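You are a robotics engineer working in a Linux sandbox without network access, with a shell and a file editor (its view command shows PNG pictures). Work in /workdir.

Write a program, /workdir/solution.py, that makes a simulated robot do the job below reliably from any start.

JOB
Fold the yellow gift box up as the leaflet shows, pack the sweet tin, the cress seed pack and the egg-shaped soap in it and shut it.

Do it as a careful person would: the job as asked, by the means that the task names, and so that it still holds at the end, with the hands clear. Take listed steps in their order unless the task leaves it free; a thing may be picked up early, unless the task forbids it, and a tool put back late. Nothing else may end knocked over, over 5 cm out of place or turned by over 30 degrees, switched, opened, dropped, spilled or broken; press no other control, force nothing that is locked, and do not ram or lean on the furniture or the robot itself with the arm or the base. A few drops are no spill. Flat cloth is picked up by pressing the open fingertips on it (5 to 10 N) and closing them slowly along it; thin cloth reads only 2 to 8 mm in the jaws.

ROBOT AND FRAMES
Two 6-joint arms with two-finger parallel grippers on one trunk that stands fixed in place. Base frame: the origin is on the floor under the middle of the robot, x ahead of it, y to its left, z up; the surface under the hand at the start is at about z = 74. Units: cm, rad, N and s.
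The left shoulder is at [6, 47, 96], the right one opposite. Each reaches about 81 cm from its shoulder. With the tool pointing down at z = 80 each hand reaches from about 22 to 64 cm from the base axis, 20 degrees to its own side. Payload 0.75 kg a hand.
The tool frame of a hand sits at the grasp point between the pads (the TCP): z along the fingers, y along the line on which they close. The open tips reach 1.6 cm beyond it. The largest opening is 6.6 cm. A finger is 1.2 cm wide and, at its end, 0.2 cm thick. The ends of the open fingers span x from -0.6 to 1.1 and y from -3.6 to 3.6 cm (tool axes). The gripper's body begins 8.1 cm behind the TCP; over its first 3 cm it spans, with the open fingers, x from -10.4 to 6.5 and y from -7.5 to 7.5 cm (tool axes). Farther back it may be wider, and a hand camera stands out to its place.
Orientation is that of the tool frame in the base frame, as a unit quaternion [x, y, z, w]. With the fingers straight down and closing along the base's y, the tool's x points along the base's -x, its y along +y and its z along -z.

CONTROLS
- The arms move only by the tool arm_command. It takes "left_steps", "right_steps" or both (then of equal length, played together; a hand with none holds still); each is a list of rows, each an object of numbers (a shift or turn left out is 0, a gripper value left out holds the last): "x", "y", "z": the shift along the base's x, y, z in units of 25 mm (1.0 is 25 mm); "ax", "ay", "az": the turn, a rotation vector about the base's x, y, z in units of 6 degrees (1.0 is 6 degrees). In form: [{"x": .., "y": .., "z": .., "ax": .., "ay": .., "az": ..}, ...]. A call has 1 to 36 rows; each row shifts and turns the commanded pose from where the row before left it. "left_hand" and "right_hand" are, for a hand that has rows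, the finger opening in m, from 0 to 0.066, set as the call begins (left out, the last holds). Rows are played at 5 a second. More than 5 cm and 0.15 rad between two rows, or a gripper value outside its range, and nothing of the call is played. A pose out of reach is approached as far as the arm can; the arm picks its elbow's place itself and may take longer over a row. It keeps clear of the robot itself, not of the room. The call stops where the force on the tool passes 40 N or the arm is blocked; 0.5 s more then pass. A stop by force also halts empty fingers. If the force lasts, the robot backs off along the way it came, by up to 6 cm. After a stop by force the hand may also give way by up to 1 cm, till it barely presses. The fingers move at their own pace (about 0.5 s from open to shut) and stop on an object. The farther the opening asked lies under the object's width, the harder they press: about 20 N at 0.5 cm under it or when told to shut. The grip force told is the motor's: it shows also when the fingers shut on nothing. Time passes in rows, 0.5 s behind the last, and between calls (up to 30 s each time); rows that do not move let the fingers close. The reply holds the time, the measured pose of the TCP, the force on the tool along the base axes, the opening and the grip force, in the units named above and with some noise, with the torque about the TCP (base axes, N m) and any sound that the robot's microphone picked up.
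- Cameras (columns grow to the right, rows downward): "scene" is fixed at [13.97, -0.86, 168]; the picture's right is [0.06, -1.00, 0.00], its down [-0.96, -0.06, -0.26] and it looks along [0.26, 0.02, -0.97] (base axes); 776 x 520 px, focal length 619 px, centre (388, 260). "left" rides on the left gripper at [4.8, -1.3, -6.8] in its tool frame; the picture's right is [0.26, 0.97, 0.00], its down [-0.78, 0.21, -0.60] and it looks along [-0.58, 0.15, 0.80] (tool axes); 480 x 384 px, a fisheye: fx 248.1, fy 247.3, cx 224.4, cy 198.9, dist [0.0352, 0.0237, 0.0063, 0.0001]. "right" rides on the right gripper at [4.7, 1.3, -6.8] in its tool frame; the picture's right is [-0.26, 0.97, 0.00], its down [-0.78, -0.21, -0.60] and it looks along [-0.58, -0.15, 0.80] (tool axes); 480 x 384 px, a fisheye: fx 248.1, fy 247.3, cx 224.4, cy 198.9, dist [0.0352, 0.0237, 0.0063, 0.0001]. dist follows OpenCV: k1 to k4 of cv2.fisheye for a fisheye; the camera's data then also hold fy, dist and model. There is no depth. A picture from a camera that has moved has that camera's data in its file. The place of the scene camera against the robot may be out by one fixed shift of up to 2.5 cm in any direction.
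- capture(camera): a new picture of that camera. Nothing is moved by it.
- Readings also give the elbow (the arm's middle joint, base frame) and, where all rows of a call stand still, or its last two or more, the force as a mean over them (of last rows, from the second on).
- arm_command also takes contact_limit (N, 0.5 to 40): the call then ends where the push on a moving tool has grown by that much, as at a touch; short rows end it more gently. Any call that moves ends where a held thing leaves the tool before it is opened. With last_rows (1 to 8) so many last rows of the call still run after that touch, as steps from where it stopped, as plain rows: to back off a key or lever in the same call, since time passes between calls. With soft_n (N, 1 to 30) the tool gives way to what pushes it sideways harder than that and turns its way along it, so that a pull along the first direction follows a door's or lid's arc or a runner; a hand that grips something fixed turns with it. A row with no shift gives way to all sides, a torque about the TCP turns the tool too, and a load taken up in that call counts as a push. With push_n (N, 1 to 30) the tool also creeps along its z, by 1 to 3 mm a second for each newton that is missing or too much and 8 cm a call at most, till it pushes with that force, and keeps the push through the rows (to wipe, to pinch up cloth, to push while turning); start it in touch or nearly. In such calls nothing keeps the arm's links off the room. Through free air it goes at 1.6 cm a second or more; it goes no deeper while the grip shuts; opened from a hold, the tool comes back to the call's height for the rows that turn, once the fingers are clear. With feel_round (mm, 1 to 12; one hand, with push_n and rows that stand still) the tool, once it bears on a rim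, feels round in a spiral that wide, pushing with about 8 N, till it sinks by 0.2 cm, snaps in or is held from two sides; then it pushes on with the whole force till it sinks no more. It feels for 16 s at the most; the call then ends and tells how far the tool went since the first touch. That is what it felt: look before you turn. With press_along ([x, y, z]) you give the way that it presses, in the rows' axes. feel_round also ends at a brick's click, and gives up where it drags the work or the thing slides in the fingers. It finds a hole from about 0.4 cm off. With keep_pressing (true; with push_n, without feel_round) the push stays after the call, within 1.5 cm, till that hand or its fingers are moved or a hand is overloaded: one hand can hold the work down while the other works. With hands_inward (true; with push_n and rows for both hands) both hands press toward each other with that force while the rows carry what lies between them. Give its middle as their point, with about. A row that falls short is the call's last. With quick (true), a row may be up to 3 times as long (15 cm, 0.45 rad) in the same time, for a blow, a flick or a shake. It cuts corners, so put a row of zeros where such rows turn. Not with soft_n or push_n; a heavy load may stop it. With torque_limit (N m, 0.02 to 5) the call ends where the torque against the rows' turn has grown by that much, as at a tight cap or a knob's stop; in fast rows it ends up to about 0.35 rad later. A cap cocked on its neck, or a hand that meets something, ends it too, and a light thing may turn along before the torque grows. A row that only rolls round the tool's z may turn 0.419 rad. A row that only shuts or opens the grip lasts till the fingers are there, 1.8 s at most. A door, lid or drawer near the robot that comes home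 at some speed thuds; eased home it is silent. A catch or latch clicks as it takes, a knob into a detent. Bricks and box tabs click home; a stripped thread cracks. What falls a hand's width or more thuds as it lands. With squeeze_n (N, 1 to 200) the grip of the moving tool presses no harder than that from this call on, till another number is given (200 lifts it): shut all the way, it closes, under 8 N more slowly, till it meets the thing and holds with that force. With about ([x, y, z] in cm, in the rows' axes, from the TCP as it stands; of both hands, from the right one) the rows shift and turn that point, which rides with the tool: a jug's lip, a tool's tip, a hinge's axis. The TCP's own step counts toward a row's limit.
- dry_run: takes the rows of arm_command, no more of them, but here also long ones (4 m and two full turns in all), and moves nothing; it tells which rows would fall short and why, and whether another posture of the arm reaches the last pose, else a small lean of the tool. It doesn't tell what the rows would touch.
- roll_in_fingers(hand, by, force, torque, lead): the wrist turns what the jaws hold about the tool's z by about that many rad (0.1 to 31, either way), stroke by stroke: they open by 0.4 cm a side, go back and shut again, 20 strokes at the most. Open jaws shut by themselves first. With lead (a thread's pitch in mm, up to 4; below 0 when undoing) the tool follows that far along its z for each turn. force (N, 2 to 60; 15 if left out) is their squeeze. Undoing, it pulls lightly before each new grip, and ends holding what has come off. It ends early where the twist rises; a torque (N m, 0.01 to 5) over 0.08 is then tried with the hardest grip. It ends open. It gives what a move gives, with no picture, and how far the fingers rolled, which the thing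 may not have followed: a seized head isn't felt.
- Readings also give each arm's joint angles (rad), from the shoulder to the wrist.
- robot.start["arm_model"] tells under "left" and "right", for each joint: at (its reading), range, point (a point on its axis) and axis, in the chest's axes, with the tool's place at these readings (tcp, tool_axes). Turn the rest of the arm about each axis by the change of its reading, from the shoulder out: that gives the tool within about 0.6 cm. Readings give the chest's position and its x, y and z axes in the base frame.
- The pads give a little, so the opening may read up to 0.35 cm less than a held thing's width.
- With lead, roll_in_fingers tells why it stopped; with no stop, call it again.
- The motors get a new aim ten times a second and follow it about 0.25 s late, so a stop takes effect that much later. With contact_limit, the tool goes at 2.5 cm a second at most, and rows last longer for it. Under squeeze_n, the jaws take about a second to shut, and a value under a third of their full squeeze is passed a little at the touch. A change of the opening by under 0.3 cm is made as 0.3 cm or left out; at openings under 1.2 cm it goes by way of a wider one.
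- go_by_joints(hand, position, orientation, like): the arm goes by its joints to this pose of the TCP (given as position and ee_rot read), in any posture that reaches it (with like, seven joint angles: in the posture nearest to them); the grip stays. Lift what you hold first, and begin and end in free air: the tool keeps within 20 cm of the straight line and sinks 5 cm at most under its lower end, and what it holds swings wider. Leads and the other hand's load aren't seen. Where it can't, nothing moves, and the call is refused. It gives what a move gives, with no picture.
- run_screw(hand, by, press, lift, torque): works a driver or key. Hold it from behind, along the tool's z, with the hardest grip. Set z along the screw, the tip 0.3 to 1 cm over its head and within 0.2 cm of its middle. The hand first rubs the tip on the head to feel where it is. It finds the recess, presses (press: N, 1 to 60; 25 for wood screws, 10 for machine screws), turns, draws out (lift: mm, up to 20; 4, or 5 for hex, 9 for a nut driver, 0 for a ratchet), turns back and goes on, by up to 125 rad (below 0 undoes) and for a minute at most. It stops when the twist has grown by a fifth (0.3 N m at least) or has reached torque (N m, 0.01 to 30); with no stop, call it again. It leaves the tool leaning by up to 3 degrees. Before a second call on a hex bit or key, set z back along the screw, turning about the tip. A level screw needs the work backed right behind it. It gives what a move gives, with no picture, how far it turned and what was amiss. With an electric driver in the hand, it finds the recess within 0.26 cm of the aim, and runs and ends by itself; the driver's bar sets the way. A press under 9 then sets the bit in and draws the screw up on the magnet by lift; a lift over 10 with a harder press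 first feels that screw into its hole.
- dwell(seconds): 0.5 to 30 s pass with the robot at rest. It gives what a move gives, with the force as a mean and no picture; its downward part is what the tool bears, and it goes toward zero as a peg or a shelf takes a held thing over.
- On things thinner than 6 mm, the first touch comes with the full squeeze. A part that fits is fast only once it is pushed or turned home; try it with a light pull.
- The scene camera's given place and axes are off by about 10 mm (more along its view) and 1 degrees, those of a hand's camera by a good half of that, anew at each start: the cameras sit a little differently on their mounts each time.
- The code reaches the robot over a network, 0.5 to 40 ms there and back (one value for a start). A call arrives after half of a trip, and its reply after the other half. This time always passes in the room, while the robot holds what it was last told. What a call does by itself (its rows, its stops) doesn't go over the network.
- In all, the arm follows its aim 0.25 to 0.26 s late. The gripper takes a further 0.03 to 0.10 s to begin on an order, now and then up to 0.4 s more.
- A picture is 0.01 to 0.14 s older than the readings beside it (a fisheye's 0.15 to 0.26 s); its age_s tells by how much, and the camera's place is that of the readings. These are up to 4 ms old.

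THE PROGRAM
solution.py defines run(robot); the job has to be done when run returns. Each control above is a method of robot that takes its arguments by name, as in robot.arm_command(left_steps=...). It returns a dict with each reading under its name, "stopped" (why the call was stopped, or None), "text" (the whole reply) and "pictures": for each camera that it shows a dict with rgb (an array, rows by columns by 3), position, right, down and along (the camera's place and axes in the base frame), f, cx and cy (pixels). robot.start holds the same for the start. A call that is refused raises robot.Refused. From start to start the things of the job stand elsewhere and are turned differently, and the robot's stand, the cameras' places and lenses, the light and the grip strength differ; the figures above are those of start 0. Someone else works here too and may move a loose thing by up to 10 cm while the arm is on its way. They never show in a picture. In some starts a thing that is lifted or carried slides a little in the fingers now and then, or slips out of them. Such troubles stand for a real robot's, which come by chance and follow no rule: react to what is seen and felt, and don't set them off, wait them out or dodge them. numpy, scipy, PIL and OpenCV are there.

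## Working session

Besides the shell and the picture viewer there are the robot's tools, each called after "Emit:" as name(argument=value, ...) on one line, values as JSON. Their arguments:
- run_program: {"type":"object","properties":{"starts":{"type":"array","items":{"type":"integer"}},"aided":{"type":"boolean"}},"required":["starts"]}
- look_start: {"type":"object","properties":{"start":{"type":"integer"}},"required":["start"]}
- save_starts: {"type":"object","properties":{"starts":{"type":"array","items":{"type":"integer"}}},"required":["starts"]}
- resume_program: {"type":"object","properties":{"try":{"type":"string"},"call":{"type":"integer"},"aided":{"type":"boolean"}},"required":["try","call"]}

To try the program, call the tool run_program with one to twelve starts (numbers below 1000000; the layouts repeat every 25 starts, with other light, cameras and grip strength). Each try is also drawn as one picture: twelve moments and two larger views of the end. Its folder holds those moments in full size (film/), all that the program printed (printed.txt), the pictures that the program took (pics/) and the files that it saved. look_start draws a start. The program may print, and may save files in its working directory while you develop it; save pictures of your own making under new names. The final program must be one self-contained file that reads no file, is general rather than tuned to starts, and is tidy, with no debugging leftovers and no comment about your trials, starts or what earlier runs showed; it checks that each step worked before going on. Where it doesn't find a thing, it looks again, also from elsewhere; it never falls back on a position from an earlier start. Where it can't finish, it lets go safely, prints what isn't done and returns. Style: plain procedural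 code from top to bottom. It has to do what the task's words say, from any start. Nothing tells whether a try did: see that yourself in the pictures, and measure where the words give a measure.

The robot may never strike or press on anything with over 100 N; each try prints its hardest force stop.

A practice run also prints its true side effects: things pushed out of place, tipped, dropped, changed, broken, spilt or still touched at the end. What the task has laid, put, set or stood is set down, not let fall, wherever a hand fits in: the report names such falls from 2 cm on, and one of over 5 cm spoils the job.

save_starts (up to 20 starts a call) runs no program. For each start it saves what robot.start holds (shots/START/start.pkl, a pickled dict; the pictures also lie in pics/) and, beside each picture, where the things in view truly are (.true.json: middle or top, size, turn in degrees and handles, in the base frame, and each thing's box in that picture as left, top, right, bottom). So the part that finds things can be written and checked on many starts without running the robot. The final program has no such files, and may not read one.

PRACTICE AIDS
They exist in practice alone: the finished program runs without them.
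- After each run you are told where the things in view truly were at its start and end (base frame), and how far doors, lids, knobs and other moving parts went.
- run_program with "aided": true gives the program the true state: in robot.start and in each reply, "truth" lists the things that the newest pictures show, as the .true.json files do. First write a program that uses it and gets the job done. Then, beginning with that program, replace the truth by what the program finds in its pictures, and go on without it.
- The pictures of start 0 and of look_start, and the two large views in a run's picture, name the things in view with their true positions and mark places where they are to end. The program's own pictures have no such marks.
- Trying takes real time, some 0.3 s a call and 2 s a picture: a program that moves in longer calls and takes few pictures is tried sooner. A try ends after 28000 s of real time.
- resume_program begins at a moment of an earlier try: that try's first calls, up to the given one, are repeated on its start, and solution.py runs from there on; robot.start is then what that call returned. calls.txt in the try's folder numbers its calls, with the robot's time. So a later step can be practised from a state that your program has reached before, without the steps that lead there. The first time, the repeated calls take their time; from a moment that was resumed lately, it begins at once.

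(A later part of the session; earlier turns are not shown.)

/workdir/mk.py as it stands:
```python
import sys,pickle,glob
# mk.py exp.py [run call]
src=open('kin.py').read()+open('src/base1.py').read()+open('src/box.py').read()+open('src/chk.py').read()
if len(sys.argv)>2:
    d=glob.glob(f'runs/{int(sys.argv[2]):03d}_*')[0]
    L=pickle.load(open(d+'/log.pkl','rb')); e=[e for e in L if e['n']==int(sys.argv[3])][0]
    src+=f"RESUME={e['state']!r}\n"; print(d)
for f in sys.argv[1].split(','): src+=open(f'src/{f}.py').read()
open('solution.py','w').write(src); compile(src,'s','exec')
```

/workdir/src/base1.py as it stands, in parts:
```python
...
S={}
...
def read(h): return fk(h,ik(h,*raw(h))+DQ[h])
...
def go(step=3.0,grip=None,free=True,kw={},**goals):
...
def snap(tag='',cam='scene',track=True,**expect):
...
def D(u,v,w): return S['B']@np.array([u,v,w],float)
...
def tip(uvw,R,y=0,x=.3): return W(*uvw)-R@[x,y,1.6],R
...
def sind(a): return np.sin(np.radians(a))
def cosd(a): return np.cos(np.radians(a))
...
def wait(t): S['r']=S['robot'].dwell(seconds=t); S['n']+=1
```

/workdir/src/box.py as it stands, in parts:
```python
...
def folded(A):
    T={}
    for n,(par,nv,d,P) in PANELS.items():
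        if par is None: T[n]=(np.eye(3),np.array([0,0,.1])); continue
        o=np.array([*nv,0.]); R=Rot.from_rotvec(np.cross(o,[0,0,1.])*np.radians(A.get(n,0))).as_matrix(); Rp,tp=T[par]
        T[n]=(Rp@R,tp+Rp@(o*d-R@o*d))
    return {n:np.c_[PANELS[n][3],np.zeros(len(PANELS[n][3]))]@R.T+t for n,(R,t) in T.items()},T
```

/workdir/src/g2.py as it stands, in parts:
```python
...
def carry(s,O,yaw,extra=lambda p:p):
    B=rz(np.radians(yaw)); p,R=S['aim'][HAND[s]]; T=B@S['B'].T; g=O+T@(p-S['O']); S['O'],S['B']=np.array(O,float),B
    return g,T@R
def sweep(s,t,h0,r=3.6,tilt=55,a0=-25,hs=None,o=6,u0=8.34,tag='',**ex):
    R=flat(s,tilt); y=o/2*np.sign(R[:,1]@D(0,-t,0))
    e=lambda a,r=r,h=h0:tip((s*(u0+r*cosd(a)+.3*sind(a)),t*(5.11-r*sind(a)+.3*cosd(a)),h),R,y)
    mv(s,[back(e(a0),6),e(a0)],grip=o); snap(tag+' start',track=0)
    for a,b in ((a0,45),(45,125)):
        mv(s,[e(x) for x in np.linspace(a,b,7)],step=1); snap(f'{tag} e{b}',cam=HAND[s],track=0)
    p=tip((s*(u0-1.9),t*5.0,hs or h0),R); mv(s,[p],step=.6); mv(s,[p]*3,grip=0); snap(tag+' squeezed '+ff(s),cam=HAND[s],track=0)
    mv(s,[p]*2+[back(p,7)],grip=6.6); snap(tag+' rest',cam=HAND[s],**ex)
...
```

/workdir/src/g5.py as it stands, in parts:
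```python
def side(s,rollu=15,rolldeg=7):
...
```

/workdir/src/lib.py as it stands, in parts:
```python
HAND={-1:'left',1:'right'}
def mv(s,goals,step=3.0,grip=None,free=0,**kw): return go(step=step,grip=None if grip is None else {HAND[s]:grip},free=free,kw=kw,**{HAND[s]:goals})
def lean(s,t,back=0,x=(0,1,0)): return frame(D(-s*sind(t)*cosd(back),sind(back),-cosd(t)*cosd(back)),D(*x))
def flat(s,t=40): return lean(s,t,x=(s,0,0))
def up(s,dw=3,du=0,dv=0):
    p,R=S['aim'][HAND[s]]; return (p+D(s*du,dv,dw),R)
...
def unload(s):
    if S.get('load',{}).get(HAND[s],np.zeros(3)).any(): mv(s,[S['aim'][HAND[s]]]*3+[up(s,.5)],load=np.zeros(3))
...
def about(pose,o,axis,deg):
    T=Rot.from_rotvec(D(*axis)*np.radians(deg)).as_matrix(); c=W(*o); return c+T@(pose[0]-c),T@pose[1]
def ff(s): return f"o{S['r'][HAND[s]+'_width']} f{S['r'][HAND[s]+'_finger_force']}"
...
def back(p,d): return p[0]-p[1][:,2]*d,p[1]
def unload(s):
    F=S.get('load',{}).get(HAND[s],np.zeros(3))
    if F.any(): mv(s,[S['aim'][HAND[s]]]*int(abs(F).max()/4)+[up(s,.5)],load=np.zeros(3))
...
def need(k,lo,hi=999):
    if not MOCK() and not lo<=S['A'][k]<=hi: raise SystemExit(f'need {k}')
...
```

```bash
cd /workdir; cat src/chk.py mock.py pic.py; cat geo.py; ls runs/033_start17 runs/033_start17/pics | head -80; cat runs/033_start17/printed.txt
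```

```text
from scipy.spatial import ConvexHull, cKDTree
def cuboid(x,y,z): return np.array([(a,b,c) for a in x for b in y for c in z],float)
def hand_parts(h,o):
    P={}
    for s in (-1,1):
        P[f'finger{s}']=np.r_[cuboid((-.3,.9),(s*o/2,s*(o/2+.2)),(1.6,)),cuboid((-2,2.4),(s*o/2,s*(o/2+3)),(-5.3,-7.5))]
    P['rail']=cuboid((-3,3),(-7.5,7.5),(-7.5,-10)); P['d405']=cuboid((-10.4,-3),(-2.5,2.5),(-9.5,-14.5))
    c=1.3*SG[h]; P['cube']=cuboid((3,6.5),(c-1.8,c+1.8),(-6.6,-10)); P['body']=cuboid((-3,3),(-3,3),(-10,-22))
    return P
def edge_pts(V):
    H=ConvexHull(V); E={tuple(sorted((t[i],t[(i+1)%3]))) for t in H.simplices for i in range(3)}
    return np.concatenate([np.linspace(V[a],V[b],int(np.linalg.norm(V[a]-V[b])/.7)+2) for a,b in E]),H.equations
_HC={}
def hand_cloud(h,o):
    k=(h,round(o,1))
    if k not in _HC: _HC[k]={n:edge_pts(V) for n,V in hand_parts(h,o).items()}
    return _HC[k]
WORST={}
def check(poses,opens):
    C={}
    def note(k,v,lim):
        if v<lim and v<WORST.get(k,1e9): WORST[k]=round(float(v),2)
    for h,(p,R) in poses.items():
        q=ik(h,p,R); note(h[0]+' q6',3.0-abs(q[5]),.12); note(h[0]+' q4',3.0-abs(q[3]),.12); note(h[0]+' q2',1.22-q[1],.08); note(h[0]+' q5lo',q[4],.25); note(h[0]+' q5hi',2.2-q[4],.1)
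        note(h[0]+' reach',60.5-np.linalg.norm(p-R[:,2]*19.974-[6,-47.*SG[h],96]),3.5)
        C[h]={n:X@R.T+p for n,(X,_) in hand_cloud(h,opens[h]).items()}
        for n,X in C[h].items():
            if n[0]!='f': note(f'{h[0]} {n}-table',X[:,2].min()-74,1.3)
            else: note(f'{h[0]} {n}-table',X[:,2].min()-74,-.1)
            note(f'{h[0]} {n}-trunk',np.hypot(np.maximum(X[:,0]-18,0),np.maximum(X[:,2]-83,0)).min(),2)
    if np.linalg.norm(poses['left'][0]-poses['right'][0])<30:
        for a,b in (HANDS,HANDS[::-1]):
            for n,X in C[a].items():
                Y=(X-poses[b][0])@poses[b][1]
                for m,(_,eq) in hand_cloud(b,opens[b]).items():
                    d=(Y@eq[:,:3].T+eq[:,3]).max(1).min()
                    if d<2 and d<WORST.get('hands',(9,))[0]: WORST['hands']=(round(float(d),1),a[0]+n,b[0]+m)
def boxcheck(A,lim=.6):
    out=[]
    for n,P in folded(A)[0].items():
        P=P@S['B'].T+S['O']; c=P.mean(0); X=np.concatenate([np.linspace(a,b,12) for a,b in zip(P,np.roll(P,-1,0))]); X=np.concatenate([c+(X-c)*f for f in (1,.8,.6,.4,.2)])
        for h in HANDS:
            Y=(X-S['aim'][h][0])@S['aim'][h][1]
            for m,(_,eq) in hand_cloud(h,S['open'][h]).items():
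                d=(Y@eq[:,:3].T+eq[:,3]).max(1).min()
                if d<lim and m[0]!='f': out.append(f'{h[0]}{m}-{n}:{d:.1f}')
    return out
import numpy as np, solution as M, builtins
from scipy.spatial.transform import Rotation as Rot
class R:
    Refused=RuntimeError
    def __init__(s): s.start=s.reply({'left':(np.array([32.,13,102]),M.DOWN),'right':(np.array([33.,-10,99]),M.DOWN)})
    def reply(s,P=None):
        r=dict(text='',stopped=None,time=0)
        for h in M.HANDS:
            p,Q=P[h] if P else M.fk(h,M.ik(h,*M.S['aim'][h])-M.DQ[h])
            r.update({h+'_position':p,h+'_ee_rot':Rot.from_matrix(Q).as_quat(),h+'_wrist_force':np.zeros(3),h+'_finger_force':0,h+'_width':6.6 if P else M.S['open'][h]})
        return r
    def arm_command(s,**k): return s.reply()
    def dwell(s,**k): return s.reply()
    def capture(s,camera):
        if 'O' not in M.S: M.S['O']=np.array([35.,-1,74]); M.S['B']=M.rz(np.radians(-86))
        return dict(pictures={camera:None})
M.print=lambda *a:builtins.print(*a) if 'CHK' in str(a[0]) or 'BOX' in str(a[0]) else None
M.run(R())
# pic.py run cols scale n|tag ... -> pics/a.png (scene pictures are cropped round the box)
import sys,pickle,glob,cv2,os,numpy as np
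from geo import proj
if os.path.exists('pics/a.png'): os.remove('pics/a.png')
L=pickle.load(open(glob.glob(f'runs/{int(sys.argv[1]):03d}_*')[0]+'/log.pkl','rb')); cols=int(sys.argv[2]); sc=float(sys.argv[3]); ims=[]
for n in sys.argv[4:]:
    e=[e for e in L if 'pic' in e and (str(e['n'])==n or e.get('tag')==n)][0]; im=e['pic']['rgb']
    if e['cam']=='scene':
        c=proj(e['pic'],pickle.loads(e['state'])['O']+[3,0,0]); im=cv2.getRectSubPix(im,(300,240),tuple(map(float,c)))
    im=cv2.resize(im,(int(480*sc),int(384*sc)),interpolation=cv2.INTER_CUBIC); cv2.putText(im,f"{e['n']} {e['tag']}",(3,14),0,.5,(255,0,0)); ims.append(im)
ims+=[ims[0]*0]*(-len(ims)%cols)
cv2.imwrite('pics/a.png',np.vstack([np.hstack(ims[i:i+cols]) for i in range(0,len(ims),cols)])[...,::-1])
import numpy as np, cv2
from scipy.spatial.transform import Rotation as Rot
def camR(p): return np.stack([p['right'],p['down'],p['along']],1)
def proj_c(p,X):
    if 'dist' in p:
        r=np.hypot(X[...,0],X[...,1])+1e-12; th=np.arctan2(r,X[...,2]); k=p['dist']; t2=th*th
        d=th*(1+t2*(k[0]+t2*(k[1]+t2*(k[2]+t2*k[3]))))/r
        return np.stack([p['cx']+p['f']*d*X[...,0],p['cy']+p['fy']*d*X[...,1]],-1)
    return np.stack([p['cx']+p['f']*X[...,0]/X[...,2],p['cy']+p['f']*X[...,1]/X[...,2]],-1)
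def proj(p,X,pose=None):
    c,R=pose if pose is not None else (p['position'],camR(p))
    return proj_c(p,(X-c)@R)
def rect(p,O,B,ur,vr,s,pose=None,z=0.2):
    u,v=np.meshgrid(np.arange(ur[0],ur[1],1/s),np.arange(vr[1],vr[0],-1/s))
    X=O+np.stack([u,v,u*0+z],-1)@B.T
    q=proj(p,X,pose).astype(np.float32)
    return cv2.remap(p['rgb'],q[...,0],q[...,1],cv2.INTER_CUBIC)
from scipy.optimize import least_squares
from scipy.ndimage import map_coordinates
HALF=[(0,-9.15),(.55,-9.3),(.93,-9.7),(1.06,-10.21),(8.34,-10.21),(8.4,-10.05),(10.7,-9.97),(12.95,-8.65),(12.97,-5.7),(12.6,-5.3),(12.7,-5.13),(13.77,-5.13),(13.8,-4.85),(19.27,-4.57),(19.27,4.57),(13.8,4.85),(13.77,5.13),(12.7,5.13),(12.6,5.3),(12.97,5.7),(12.95,8.65),(10.7,9.97),(8.4,10.05),(7.8,10.4),(9.2,11.05),(10.7,12.5),(12.0,14.5),(12.1,15.3),(12.1,18.35),(7.8,19.9),(7.8,20.26),(7.33,20.26),(7.33,22.8),(7.1,23.75),(6.65,24.35),(6.0,24.8),(5.1,24.97),(0,24.97)]
def outline(half=HALF,ds=0.4):
    P=np.array(list(half)+[(-u,v) for u,v in half[-2:0:-1]]); pts=[];tan=[];seg=[]
    for i,(a,b) in enumerate(zip(P,np.roll(P,-1,0))):
        l=np.linalg.norm(b-a)
        if l<0.62: continue
        n=max(1,int(l/ds))
        for t in (np.arange(n)+.5)/n: pts.append(a+(b-a)*t); tan.append((b-a)/l); seg.append(i)
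    pts=np.array(pts);tan=np.array(tan)
    return np.c_[pts,np.full(len(pts),.18)],np.c_[tan[:,1],-tan[:,0],np.zeros(len(pts))],np.array(seg)
def yellow(rgb):
    a=rgb.astype(np.float32); m=(a[...,0]+a[...,1])/2
    return (m-a[...,2])/(cv2.dilate(m,np.ones((3,3)))+20), m
def find_edges(p,Y,M,X,N,pose,rad):
    q=proj(p,X,pose); T=np.cross([0,0,1.],N); t=proj(p,X+T*.05,pose)-q; t/=np.linalg.norm(t,axis=1)[:,None]+1e-9
    n=np.c_[t[:,1],-t[:,0]]; n*=np.sign(np.sum(n*(proj(p,X+N*.05,pose)-q),1))[:,None]
    s=np.arange(-rad-3,rad+3.01,.5); Q=q[:,None]+n[:,None]*s[None,:,None]
    y=map_coordinates(Y,[Q[...,1],Q[...,0]],order=1,cval=np.nan); m=map_coordinates(M,[Q[...,1],Q[...,0]],order=1,cval=0)
    g=y[:,4:-8]-y[:,8:-4]
    ok=(y[:,:-12]>.5)&(y[:,12:]<.48)&(m[:,12:]>75)&(m[:,:-12]>60)
    g=np.where(ok,g,0); g=np.nan_to_num(g)
    k=np.argmax(g,1); i=np.arange(len(k)); good=(g[i,k]>.05)&(k>0)&(k<g.shape[1]-1)
    k=np.clip(k,1,g.shape[1]-2); a,b,c=g[i,k-1],g[i,k],g[i,k+1]
    off=s[6:-6][k]+.25*(a-c)/(a-2*b+c-1e-9)
    good&=((X-pose[0])@pose[1])[:,2]>0.5
    return q+n*off[:,None],n,good
def fitcam(p,O,B,pose=None,rads=(30,20,12,6,4,3),half=HALF):
    P,N,seg=outline(half); X=O+P@B.T; N=N@B.T; Y,M=yellow(p['rgb'])
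    c0,R0=p['position'],camR(p); x=np.zeros(6)
    if pose is not None: c0,R0=pose
    mk=lambda x:(c0+x[:3],Rot.from_rotvec(x[3:]).as_matrix()@R0)
    for rad in rads:
        e,n,good=find_edges(p,Y,M,X,N,mk(x),rad)
        f=lambda x:np.r_[np.sum((proj(p,X[good],mk(x))-e[good])*n[good],1)/(rad/5),x[:3]/1.5,x[3:]/.08]
        r=least_squares(f,x,loss='cauchy'); x=r.x
    res=r.fun[:-6]*rad/5
    return mk(x),x,good,res,np.linalg.inv(r.jac.T@r.jac)
runs/033_start17:
calls.txt
film
film.png
log.pkl
pics
printed.txt
solution.py

runs/033_start17/pics:
102_scene.json
102_scene.png
105_scene.json
105_scene.png
107_right.json
107_right.png
109_right.json
109_right.png
112_right.json
112_right.png
115_right.json
115_right.png
117_scene.json
117_scene.png
119_scene.json
119_scene.png
122_right.json
122_right.png
126_scene.json
126_scene.png
128_right.json
128_right.png
130_right.json
130_right.png
132_scene.json
132_scene.png
134_scene.json
134_scene.png
136_scene.json
136_scene.png
138_right.json
138_right.png
140_right.json
140_right.png
142_right.json
142_right.png
144_right.json
144_right.png
146_right.json
146_right.png
148_right.json
148_right.png
151_right.json
151_right.png
153_right.json
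153_right.png
155_right.json
155_right.png
157_right.json
157_right.png
159_right.json
159_right.png
160_scene.json
160_scene.png
82 rfe start (39.3, 1.1, 74.2, -78.0, 1) rfe=-8 rwt=1
84 rfe e45 (39.4, 1.0, 74.2, -76.0, 1) rfe=47
86 rfe e125 (39.4, 1.0, 74.2, -77.0, 1) F=86 rfe=123
89 rfe squeezed o0.36 f33.1 (39.3, 1.0, 74.2, -77.0, 1) F=92 rfe=172
91 rfe rest (39.3, 1.0, 74.2, -77.0, 1) rfe=93
93 turned (37.7, -0.1, 74.5, -86.0, 3) B=87 low=1
95 rolled (37.6, 0.0, 76.1, -86.0, 9) B=86 low=2 lwt=3
98 under (37.6, 0.1, 76.1, -86.0, 9) liw=2
101 down (37.8, 0.2, 74.1, -86.0, 0) B=91 liw=1 low=1 lwt=1 riw=7 row=11 rwt=7
103 a33 (37.9, 0.2, 74.1, -85.0, 0) riw=9 row=22 rwt=9
105 a61 (37.9, 0.2, 74.1, -85.0, 0) riw=7 row=54 rwt=8
107 a90 (37.9, 0.2, 74.1, -85.0, 0) riw=8 row=91 rwt=10
109 r55 (37.8, 0.2, 74.1, -85.0, 0) riw=12 rwt=45
111 r100 (37.8, 0.2, 74.1, -85.0, 0) riw=10 rwt=88
113 r115 o4.05 f0.2 (37.8, 0.2, 74.1, -85.0, 0) F=87 riw=12 rwt=102
115 r132 o3.36 f0.4 (37.8, 0.2, 74.1, -85.0, 0) riw=27 rwt=103
117 r148 o2.58 f0.7 [l err [-0.3  0.4 -0.3]] (37.9, 0.4, 74.1, -86.0, 0) riw=46 rwt=103
119 r162 o1.74 f2.3 [l err [-0.3  0.4 -0.3]] (38.0, 0.4, 74.1, -85.0, 0) riw=58 rwt=103
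121 t0 o0.53 f32.9 [l err [-0.3  0.4 -0.3]] [r err [-0.3  0.1  0.5]] (38.0, 0.4, 74.1, -85.0, 0) rbe=90 rfe=90 riw=107 row=90 rwt=74
123 t7 o0.63 f33.3 [l err [-0.3  0.4 -0.3]] [r err [-0.4  0.1  0.5]] (38.0, 0.4, 74.1, -85.0, 0) riw=113 rwt=67
125 t14 o1.01 f33.9 [l err [-0.3  0.4 -0.3]] [r err [-0.5  0.2  0.6]] (38.0, 0.4, 74.1, -85.0, 0) riw=123 rwt=52
127 t7 o0.63 f32.9 (37.9, 0.2, 74.1, -85.0, 0) riw=111 rwt=69
129 t0 o0.53 f32.4 (37.9, 0.2, 74.1, -85.0, 0) riw=104 rwt=77
131 t-4 o0.55 f33.0 (37.9, 0.2, 74.1, -85.0, 0) riw=100 rwt=80
133 open (37.9, 0.2, 74.1, -85.0, 0) riw=100 row=90
134 end (37.9, 0.2, 74.1, -85.0, 0) 
..
```

View /workdir/start0/pics/000_scene.png

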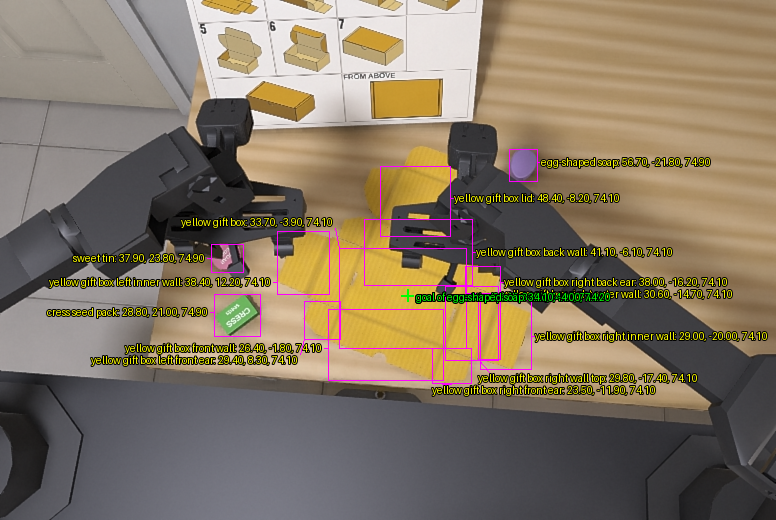

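```bash
cd /workdir; python3 pic.py 33 3 0.9 107 119 121 131 133 134; tail -5 runs/033_start17/calls.txt; ls runs/033_start17/film
```

```text
130 155.6 s arm_command
131 155.6 s capture
132 157.8 s arm_command
133 157.8 s capture
134 157.8 s capture
00_114s.png
01_114s.png
02_117s.png
03_127s.png
04_128s.png
05_134s.png
06_136s.png
07_140s.png
08_142s.png
09_152s.png
10_158s.png
11_158s.png
```

View /workdir/pics/a.png

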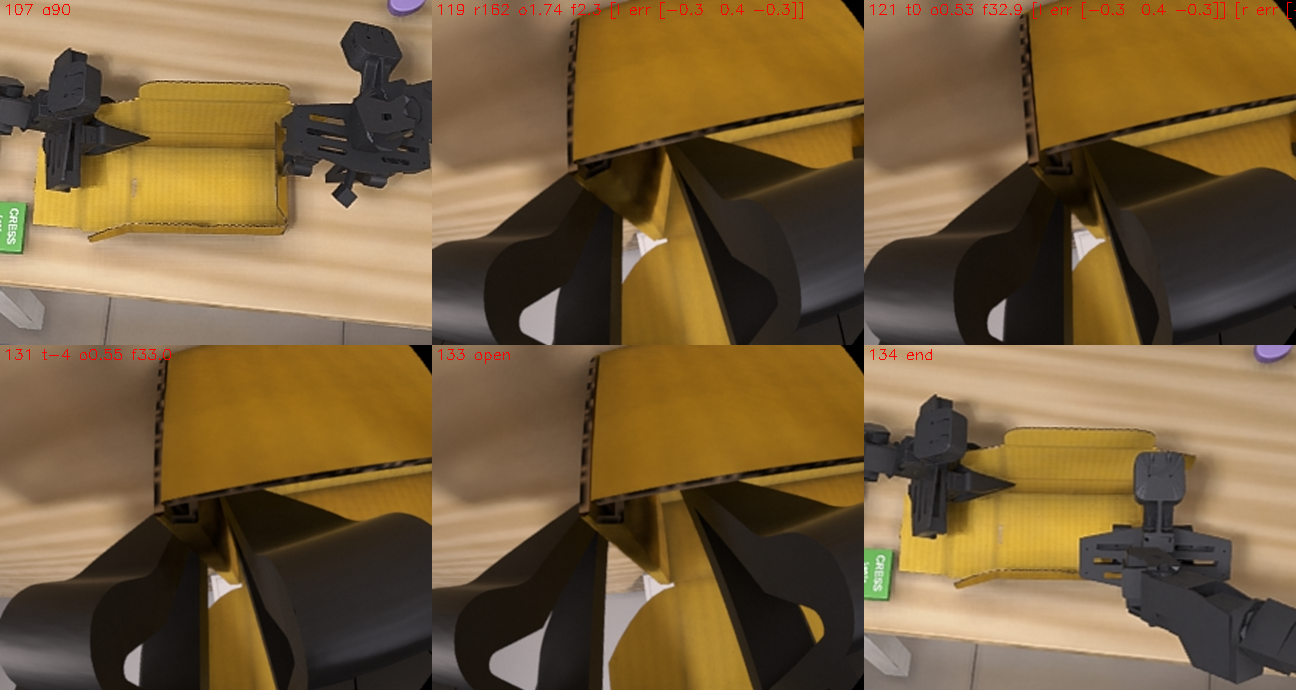

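```bash
cd /workdir
cat > src/g8.py <<'E'
def main(robot):
    for t in (-8,-13,-4,0):
        mv(1,[tip((8.2,-.3,1.7),lean(1,t,back=31,x=(0,-1,0)))]*2,grip=0); snap(f't{t} '+ff(1),cam='right',track=0,rwt=90,riw=90)
    mv(-1,[S['aim']['left']]*4,load=np.zeros(3)); mv(-1,[S['aim']['left']]*2,grip=5)
    mv(1,[S['aim']['right']]*2,load=np.array([0,0,-6])); snap('handed')
    mv(1,carry(1,[38,1,74],-92),step=1); snap('carried')
    sweep(-1,1,3.2,tilt=64,a0=0,tag='lbe',lbe=90); need('lbe',80)
    mv(1,carry(1,[39,-1,74],-102),step=1); snap('carried')
    sweep(-1,-1,1.4,r=4.0,tilt=50,a0=-30,hs=1.8,tag='lfe',lfe=90); need('lfe',80)
    mv(1,carry(1,[38,-3,74],-95),step=1,load=np.zeros(3)); snap('turned')
    side(-1,rollu=8.7,rolldeg=9)
    p=S['aim']['left']; mv(-1,[p]*3,grip=3); snap('open',cam='left'); snap('end')
E
python3 mk.py lib,g2,g3,g4,g5,g8 33 131 && python3 mock.py
```

```text
runs/033_start17
   BOX carried ['lrail-llw:0.5']
   CHK 146 {'l cube-table': 1.22}
   CHK 148 {'l cube-table': 1.22}
   CHK 150 {'l cube-table': 1.22}
   CHK 152 {'l cube-table': 1.22}
   CHK 153 {'l cube-table': 1.22}
   CHK 155 {'l cube-table': 1.22}
   CHK 188 {'hands': (1.0, 'lrail', 'rrail')}
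   CHK 190 {'hands': (0.8, 'rrail', 'lrail')}
   CHK 192 {'hands': (0.6, 'lrail', 'rrail')}
   CHK 194 {'hands': (0.5, 'lrail', 'rrail')}
   CHK 196 {'hands': (0.9, 'lrail', 'rrail')}
   CHK 198 {'hands': (1.4, 'rrail', 'lrail')}
   CHK 200 {'hands': (1.8, 'rrail', 'lrail')}
   CHK 206 {'hands': (1.4, 'rrail', 'lrail')}
   CHK 208 {'hands': (0.6, 'rrail', 'lrail')}
   CHK 210 {'hands': (0.6, 'rrail', 'lrail')}
```

Emit:
resume_program(try="033_start17", call=131, aided=true)

```text
start 17: the program ran to its end; ended at 216 s after 81 calls; force stops 0; side effects: gift box right side is still touched; gift box right inner is still touched; gift box front is still touched; picture: runs/034_start17/film.png
truly, at the start (base frame, cm): yellow gift box middle [36.4, -0.5, 74.1], turned -85.0 degrees; sweet tin middle [39.4, 26.7, 74.9], turned -29.0 degrees; yellow gift box inside top [36.8, -0.5, 74.2], turned -85.0 degrees; cress seed pack middle [31.3, 20.9, 74.9], turned 175.0 degrees; egg-shaped soap middle [64.7, -22.3, 74.9], turned 48.0 degrees; yellow gift box left inner wall middle [34.9, 16.2, 74.1], turned to -0.0 degrees (shut 90.0, open 0.0); yellow gift box left wall top middle [35.1, 13.5, 74.1], turned to -0.0 degrees (shut 90.0, open 0.0); yellow gift box left outer wall middle [35.4, 10.7, 74.1], turned to -0.0 degrees (shut 90.0, open 0.0); yellow gift box left front ear middle [27.9, 9.3, 74.1], turned to -0.0 degrees (shut 90.0, open 0.0); yellow gift box left back ear middle [42.9, 10.7, 74.1], turned to 0.0 degrees (shut 90.0, open 0.0); yellow gift box right front ear middle [29.8, -11.7, 74.1], turned to -0.0 degrees (shut 90.0, open 0.0); yellow gift box front wall middle [28.7, -1.2, 74.1], turned to 0.0 degrees (shut 90.0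, open 0.0); yellow gift box right outer wall middle [37.4, -11.6, 74.1], turned to -0.0 degrees (shut 90.0, open 0.0); yellow gift box right wall top middle [37.6, -14.5, 74.1], turned to -0.0 degrees (shut 90.0, open 0.0); yellow gift box right inner wall middle [37.9, -17.2, 74.1], turned to -0.0 degrees (shut 90.0, open 0.0); yellow gift box left lid wing middle [50.9, 10.5, 74.1], turned to 0.0 degrees (shut 90.0, open 0.0)
truly, at the end (base frame, cm): yellow gift box middle [37.8, -2.9, 74.1], turned -95.0 degrees; sweet tin middle [39.6, 24.9, 74.9], turned -26.0 degrees; yellow gift box inside top [38.1, -3.0, 74.2], turned -95.0 degrees; cress seed pack middle [30.9, 21.6, 74.9], turned -177.0 degrees; egg-shaped soap middle [64.7, -22.3, 74.9], turned 48.0 degrees; yellow gift box left inner wall middle [38.4, 5.1, 76.9], turned to 102.6 degrees (shut 90.0, open 0.0); yellow gift box left outer wall middle [38.4, 5.6, 76.7], turned to 89.6 degrees (shut 90.0, open 0.0); yellow gift box right inner wall middle [37.1, -11.0, 76.8], turned to 97.9 degrees (shut 90.0, open 0.0); yellow gift box right outer wall middle [37.1, -11.5, 76.7], turned to 90.0 degrees (shut 90.0, open 0.0); yellow gift box right wall top middle [37.1, -11.3, 79.3], turned to 82.6 degrees (shut 90.0, open 0.0); yellow gift box left front ear middle [35.5, 5.6, 76.6], turned to 89.4 degrees (shut 90.0, open 0.0); yellow gift box right front ear middle [34.1, -11.0, 76.6], turned to 89.5 degrees (shut 90.0, open 0.0); yellow gift box left wall top middle [38.4, 5.4, 79.4], turned to 76.5 degrees (shut 90.0, open 0.0); yellow gift box left back ear middle [41.4, 5.2, 76.6], turned to 89.4 degrees (shut 90.0, open 0.0); yellow gift box right lid wing middle [42.3, -13.0, 84.4], turned to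 0.4 degrees (shut 90.0, open 0.0); yellow gift box front wall middle [32.6, -2.5, 76.7], turned to 88.7 degrees (shut 90.0, open 0.0)
truly, parts that move: yellow gift box left inner wall turns from 90 (shut) to 0 (open) degrees: -0 at the start, -0 to 124.5 on the way, 102.6 at the end; yellow gift box left wall top turns from 90 (shut) to 0 (open) degrees: -0 at the start, -0 to 103.5 on the way, 76.5 at the end; yellow gift box left outer wall turns from 90 (shut) to 0 (open) degrees: -0 at the start, -0 to 90.5 on the way, 89.6 at the end; yellow gift box left front ear turns from 90 (shut) to 0 (open) degrees: -0 at the start, -16.5 to 172 on the way, 89.4 at the end; yellow gift box left back ear turns from 90 (shut) to 0 (open) degrees: 0 at the start, -3.5 to 172 on the way, 89.4 at the end; yellow gift box right front ear turns from 90 (shut) to 0 (open) degrees: -0 at the start, -16.5 to 172 on the way, 89.5 at the end; yellow gift box front wall turns from 90 (shut) to 0 (open) degrees: 0 at the start, 0 to 91.8 on the way, 88.7 at the end; yellow gift box right outer wall turns from 90 (shut) to 0 (open) degrees: -0 at the start, -0 to 90.6 on the way, 90 at the end
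.1, 0.3, 74.1, -85.0, 0) riw=100 row=90 rwt=81
143 handed (38.0, 0.2, 74.2, -85.0, 1) 
145 carried [r err [0.4 1.  0.4]] (38.9, 0.4, 74.1, -92.0, 0) 
147 lbe start [l err [-0.6  0.6  0.6]] [r err [0.5 0.9 0.4]] (39.0, 0.3, 74.1, -94.0, 0) lbe=-4
149 lbe e45 [l err [-1.4  1.5  0.6]] [r err [0.5 0.9 0.4]] (39.0, 0.3, 74.1, -94.0, 0) lbe=19
151 lbe e125 [r err [0.5 0.9 0.4]] (39.2, 0.2, 74.1, -96.0, 0) lbe=115
154 lbe squeezed o0.34 f33.0 [r err [0.4 0.9 0.4]] (39.0, 0.3, 74.1, -94.0, 0) B=90 lbe=172
156 lbe rest [r err [0.4 0.9 0.4]] (39.0, 0.3, 74.1, -94.0, 0) lbe=92
158 carried [r err [-0.2  0.5  0.4]] (38.6, -0.1, 74.2, -100.0, 1) 
160 lfe start [r err [-0.2  0.5  0.4]] (38.6, -0.1, 74.2, -101.0, 1) lfe=-12
162 lfe e45 [r err [-0.2  0.5  0.4]] (38.6, -0.2, 74.2, -101.0, 0) lfe=48
164 lfe e125 [r err [-0.2  0.5  0.4]] (38.6, -0.2, 74.2, -101.0, 1) lfe=123
167 lfe squeezed o0.34 f33.0 [r err [-0.1  0.5  0.4]] (38.6, -0.2, 74.2, -101.0, 1) F=89 lfe=172
169 lfe rest [r err [-0.1  0.5  0.4]] (38.6, -0.2, 74.2, -101.0, 0) lfe=91
171 turned [r err [-0.6 -0.1  0.4]] (37.4, -2.5, 74.2, -94.0, 0) 
173 rolled [r err [-0.6 -0.   0.4]] (37.4, -2.7, 75.4, -94.0, 9) 
176 under [r err [-0.5  0.   0.4]] (37.4, -2.8, 75.5, -94.0, 9) 
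179 down (37.6, -3.0, 74.2, -94.0, 1) liw=6 low=9 lwt=6 row=90
181 a33 (37.6, -3.0, 74.2, -94.0, 0) liw=12 low=16 lwt=13
183 a61 (37.6, -3.0, 74.1, -94.0, 0) liw=10 low=47 lwt=15
185 a90 (37.6, -3.0, 74.1, -94.0, 0) liw=6 low=89 lwt=11
187 r55 (37.7, -3.0, 74.1, -94.0, 0) liw=13 low=90 lwt=44
189 r100 (37.7, -3.0, 74.1, -94.0, 0) liw=11 lwt=88
191 r115 o3.99 f0.3 (37.7, -3.0, 74.1, -94.0, 0) liw=22 low=88 lwt=95
193 r132 o3.4 f0.7 (37.7, -3.0, 74.1, -94.0, 0) lbe=89 lfe=89 liw=32 low=89 lwt=101
195 r148 o2.52 f0.6 (37.7, -3.0, 74.1, -94.0, 0) liw=48 low=90 lwt=103
197 r162 o1.76 f1.5 [l err [0.5 0.2 0.4]] (37.7, -3.0, 74.1, -94.0, 0) liw=57 lwt=104
199 t0 o0.53 f32.9 [l err [0.4 0.3 0.7]] (37.7, -3.0, 74.1, -95.0, 0) liw=108 lwt=72
201 t7 o0.63 f33.2 [l err [0.5 0.3 0.7]] (37.7, -3.0, 74.1, -95.0, 0) liw=115 lwt=65
203 t14 o0.94 f32.5 [l err [0.6 0.3 0.8]] (37.7, -3.0, 74.1, -95.0, 0) liw=124 lwt=51
205 t7 o0.63 f32.9 [l err [0.4 0.3 0.7]] (37.7, -3.0, 74.1, -94.0, 0) liw=114 lwt=66
207 t0 o0.53 f33.1 [l err [0.4 0.3 0.7]] (37.7, -3.0, 74.1, -94.0, 0) liw=107 lwt=74
209 t-4 o0.57 f32.5 [l err [0.4 0.3 0.6]] (37.7, -3.0, 74.1, -95.0, 0) liw=104 lwt=77
211 open (37.8, -2.9, 74.1, -95.0, 0) liw=103 low=90
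212 end (37.8, -2.9, 74.1, -95.0, 0) 
..
```

```bash
cd /workdir; head -8 runs/034_start17/printed.txt; python3 pic.py 34 3 0.9 143 147 149 171 211 212
```

```text
133 t-8 o0.63 f32.2 (37.9, 0.2, 74.1, -85.0, 0) riw=96 rwt=85
  >> 134 ['heard: click']
135 t-13 o0.86 f33.0 (38.0, 0.2, 74.1, -85.0, 0) riw=87 rwt=94
137 t-4 o0.57 f33.3 (38.1, 0.3, 74.1, -85.0, 0) riw=98 rwt=83
139 t0 o0.55 f33.2 (38.1, 0.3, 74.1, -85.0, 0) riw=100 row=90 rwt=81
143 handed (38.0, 0.2, 74.2, -85.0, 1) 
145 carried [r err [0.4 1.  0.4]] (38.9, 0.4, 74.1, -92.0, 0) 
147 lbe start [l err [-0.6  0.6  0.6]] [r err [0.5 0.9 0.4]] (39.0, 0.3, 74.1, -94.0, 0) lbe=-4
```

View /workdir/pics/a.png

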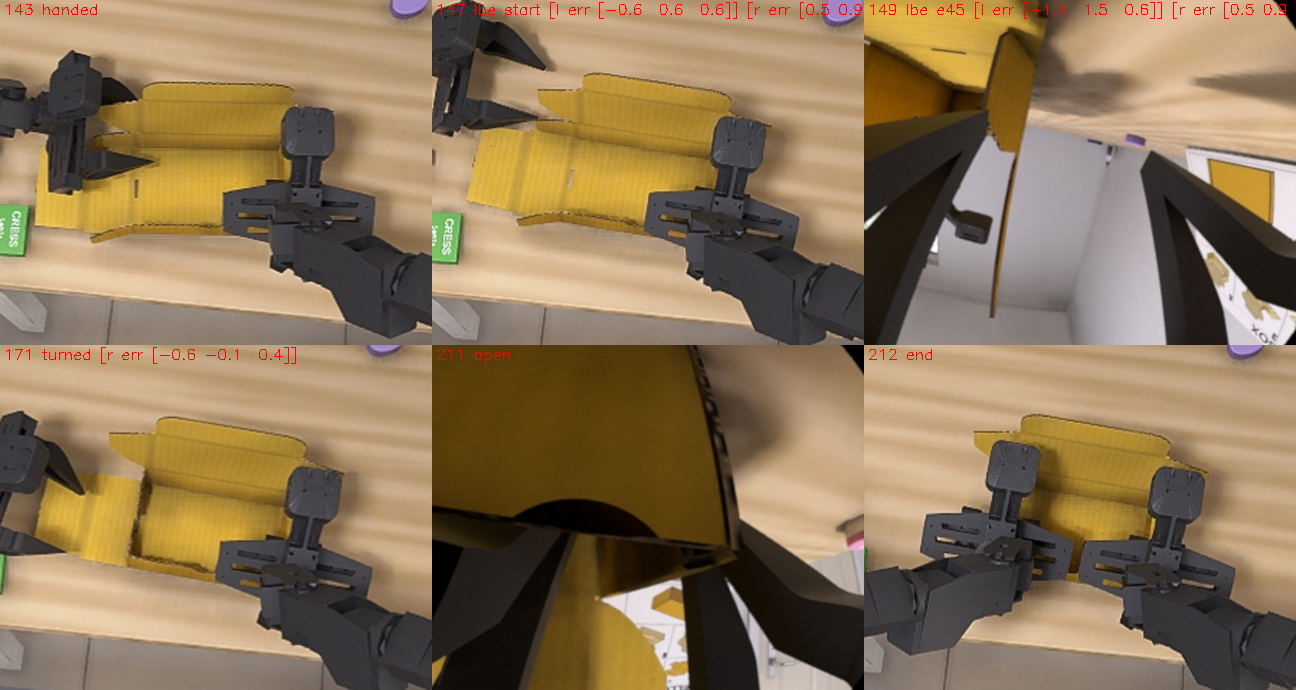

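```bash
cd /workdir
cat > src/g9.py <<'E'
def crease(s,H,e0,n,R,r=3.6,a0=0,o=6,tag='',stay=False,**ex):
    H,e0,n=map(np.array,(H,e0,n)); y=o/2*np.sign(R[:,1]@D(*n))
    e=lambda a:tip(H+(r*cosd(a)+.3*sind(a))*e0+(r*sind(a)-.3*cosd(a))*n,R,y)
    mv(s,[back(e(a0),6),e(a0)],grip=o); snap(tag+' start',track=0)
    for a,b in ((a0,45),(45,125)):
        mv(s,[e(x) for x in np.linspace(a,b,7)],step=1); snap(f'{tag} e{b}',track=0)
    p=tip(H-1.9*e0+.11*n,R); mv(s,[p],step=.6); mv(s,[p]*3,grip=0); snap(tag+' squeezed '+ff(s),track=0)
    if not stay: mv(s,[p]*2+[back(p,7)],grip=6.6); snap(tag+' rest',**ex)
    return p
def flaps():
    g=tip((-6.3,5.11,11.3),flat(-1,62)); mv(-1,[back(g,10),g],grip=5,step=2); mv(-1,[g]*3,grip=0); snap('lid held '+ff(-1))
    mv(1,[tip((8,9,24),flat(1,20))],free=True)
    crease(1,(1,5.11,15.25),(0,0,1),(0,-1,0),flat(1,20),a0=-15,tag='tuck',tuck=93)
    mv(1,[tip((16,9,19),flat(1,62))],free=True)
    p=crease(1,(7.79,5.11,11.5),(1,0,0),(0,-1,0),flat(1,62),r=3.4,a0=-15,tag='rlw',stay=True)
    mv(-1,[g,g,back(g,8)],grip=5)
    crease(-1,(-7.79,5.11,11.5),(-1,0,0),(0,-1,0),flat(-1,62),r=3.4,a0=-15,tag='llw',llw=93)
def shut():
    p=S['aim']['right']; S['A']['rlw']=170
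    mv(1,[about(p,(0,5.11,5.28),(1,0,0),a) for a in np.linspace(0,48,9)],step=1); snap('lid48',lid=48)
    onlid=lambda a,d=.15,r=8.3:tip((-2.5,5.11-r*sind(a)+d*cosd(a),5.28+r*cosd(a)+d*sind(a)+.3),flat(-1,30))
    mv(-1,[onlid(48,5),onlid(48,.5)],grip=0); snap('on lid',track=0)
    mv(1,[S['aim']['right']]*2+[back(S['aim']['right'],8)],grip=3.5); snap('r out',track=0,rlw=93)
    R=lean(1,35,back=25,x=(1,0,0))
    def ontuck(a,f):
        Rm,t=folded(dict(B=90,lid=a,tuck=f))[1]['tuck']; return tip(Rm@[2.5,20.26+2.0,-.3]+t,R)
    mv(-1,[onlid(55)],step=.6); q=ontuck(55,90); mv(1,[(q[0]+D(8,-5,3),R),(q[0]+D(0,-2,0),R)],grip=0); snap('55',track=0,lid=55)
    mv(1,[ontuck(55,118)],step=.6); snap('tuck pushed',track=0,tuck=115)
    go(step=.5,free=0,left=[onlid(a) for a in (60,65,70)],right=[ontuck(a,f) for a,f in ((60,118),(65,116),(70,112))]); snap('70',track=0,lid=70); snap('',cam='right')
    mv(1,[up(1,1,0,-2),up(1,6,8,-4)])
    for a in (80,90): mv(-1,[onlid(a)],step=.5); snap(f'{a}',track=0,lid=a)
    mv(-1,[onlid(90)]*4,load=np.array([0,0,-8])); snap('pressed',track=0); unload(-1); mv(-1,[up(-1,5,3),up(-1,12,12)]); snap('left'); wait(5); snap('end'); snap('',cam='right')
def main(robot):
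    for s in (-1,1):
        if s>0: mv(1,[S['aim']['right']]*4,load=np.zeros(3))
        for t in (-8,-11,-13):
            mv(s,[tip((s*8.2,-.3,1.7),lean(s,t,back=31,x=(0,-1,0)))]*2,grip=0); snap(f't{t} '+ff(s),cam=HAND[s],track=0)
        p=S['aim'][HAND[s]]; mv(s,[p]*2,grip=3); snap('opened',cam=HAND[s]); mv(s,[tip((s*8.3,-2,7),lean(s,0,back=31,x=(0,-1,0))),tip((s*18,-2,12),lean(s,20,back=20,x=(s,-1,0)))])
    snap('free')
    flaps(); shut()
E
python3 mk.py lib,g2,g3,g4,g5,g9 34 209 && python3 mock.py
```

```text
runs/034_start17
   CHK 210 {'hands': (0.5, 'rrail', 'lrail')}
   CHK 212 {'hands': (0.0, 'lrail', 'rrail')}
   CHK 214 {'hands': (-0.3, 'lrail', 'rrail')}
   CHK 216 {'hands': (-0.3, 'lrail', 'rrail')}
   CHK 218 {'hands': (1.0, 'lrail', 'rrail')}
   CHK 234 {'r reach': 3.48}
   BOX tuck e125 ['rcube-tuck:0.5']
   BOX tuck squeezed o0 f0 ['rcube-tuck:0.4']
   CHK 267 {'r q6': -0.12}
   CHK 274 {'r q4': -0.02, 'r q5lo': 0.21}
   CHK 276 {'r q5lo': 0.16}
   CHK 278 {'r q5lo': 0.17}
   CHK 281 {'r q5lo': 0.19}
   CHK 282 {'r q5lo': 0.19}
   CHK 284 {'r q5lo': 0.19}
   CHK 286 {'r q5lo': 0.19}
   CHK 288 {'r q5lo': 0.19}
   CHK 289 {'r q5lo': 0.19}
```

```bash
cd /workdir; python3 - <<'E'
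s=open('src/g9.py').read()
s=s.replace("def flaps():","def over(s,t): return lean(s,t,x=(-s,0,0))\ndef flaps():")
s=s.replace("flat(-1,62)","over(-1,65)").replace("flat(1,62)","over(1,65)")
s=s.replace("R=lean(1,35,back=25,x=(1,0,0))","R=lean(1,8,back=22,x=(0,-1,0))").replace("Rm@[2.5,20.26+2.0,-.3]+t,R)","Rm@[4,20.26+2.2,-.1]+t,R,0,-.3)").replace("tip((-2.5,5.11-r","tip((-4,5.11-r")
i=s.index("def main")
s=s[:i]+'''def main(robot):
    away=lambda s:mv(s,[tip((s*8.3,-2,7),lean(s,0,back=31,x=(0,-1,0))),tip((s*18,-2,12),lean(s,0,back=20,x=(0,-1,0)))])
    mv(1,[S['aim']['right']]*4,load=np.zeros(3)); mv(1,[S['aim']['right']]*2,grip=3); away(1)
    for s in (-1,1):
        if s>0:
            R=lean(s,0,back=31,x=(0,-1,0)); mv(1,[tip((s*8.3,-2,7),R),tip((s*8.3,-.3,1.7),R)]); mv(1,[S['aim']['right']]*3,grip=0); snap('again '+ff(1),cam='right')
        for t in (-8,-11,-14):
            mv(s,[tip((s*8.2,-.3,1.7),lean(s,t,back=31,x=(0,-1,0)))]*2,grip=0); snap(f't{t} '+ff(s),cam=HAND[s],track=0)
        p=S['aim'][HAND[s]]; mv(s,[p]*2,grip=3); snap('opened',cam=HAND[s]); away(s)
    snap('free')
    flaps(); shut()
'''
open('src/g9.py','w').write(s)
E
python3 mk.py lib,g2,g3,g4,g5,g9 34 209 && python3 mock.py
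```

```text
runs/034_start17
   CHK 210 {'hands': (1.3, 'rrail', 'lrail')}
   CHK 211 {'hands': (1.3, 'rrail', 'lrail')}
   CHK 212 {'hands': (1.0, 'rrail', 'lrail')}
   CHK 239 {'r reach': 3.48}
   BOX tuck e125 ['rcube-tuck:0.5']
   BOX tuck squeezed o0 f0 ['rcube-tuck:0.4']
   CHK 281 {'hands': (1.8, 'ld405', 'rrail')}
   CHK 283 {'hands': (1.8, 'ld405', 'rrail')}
```

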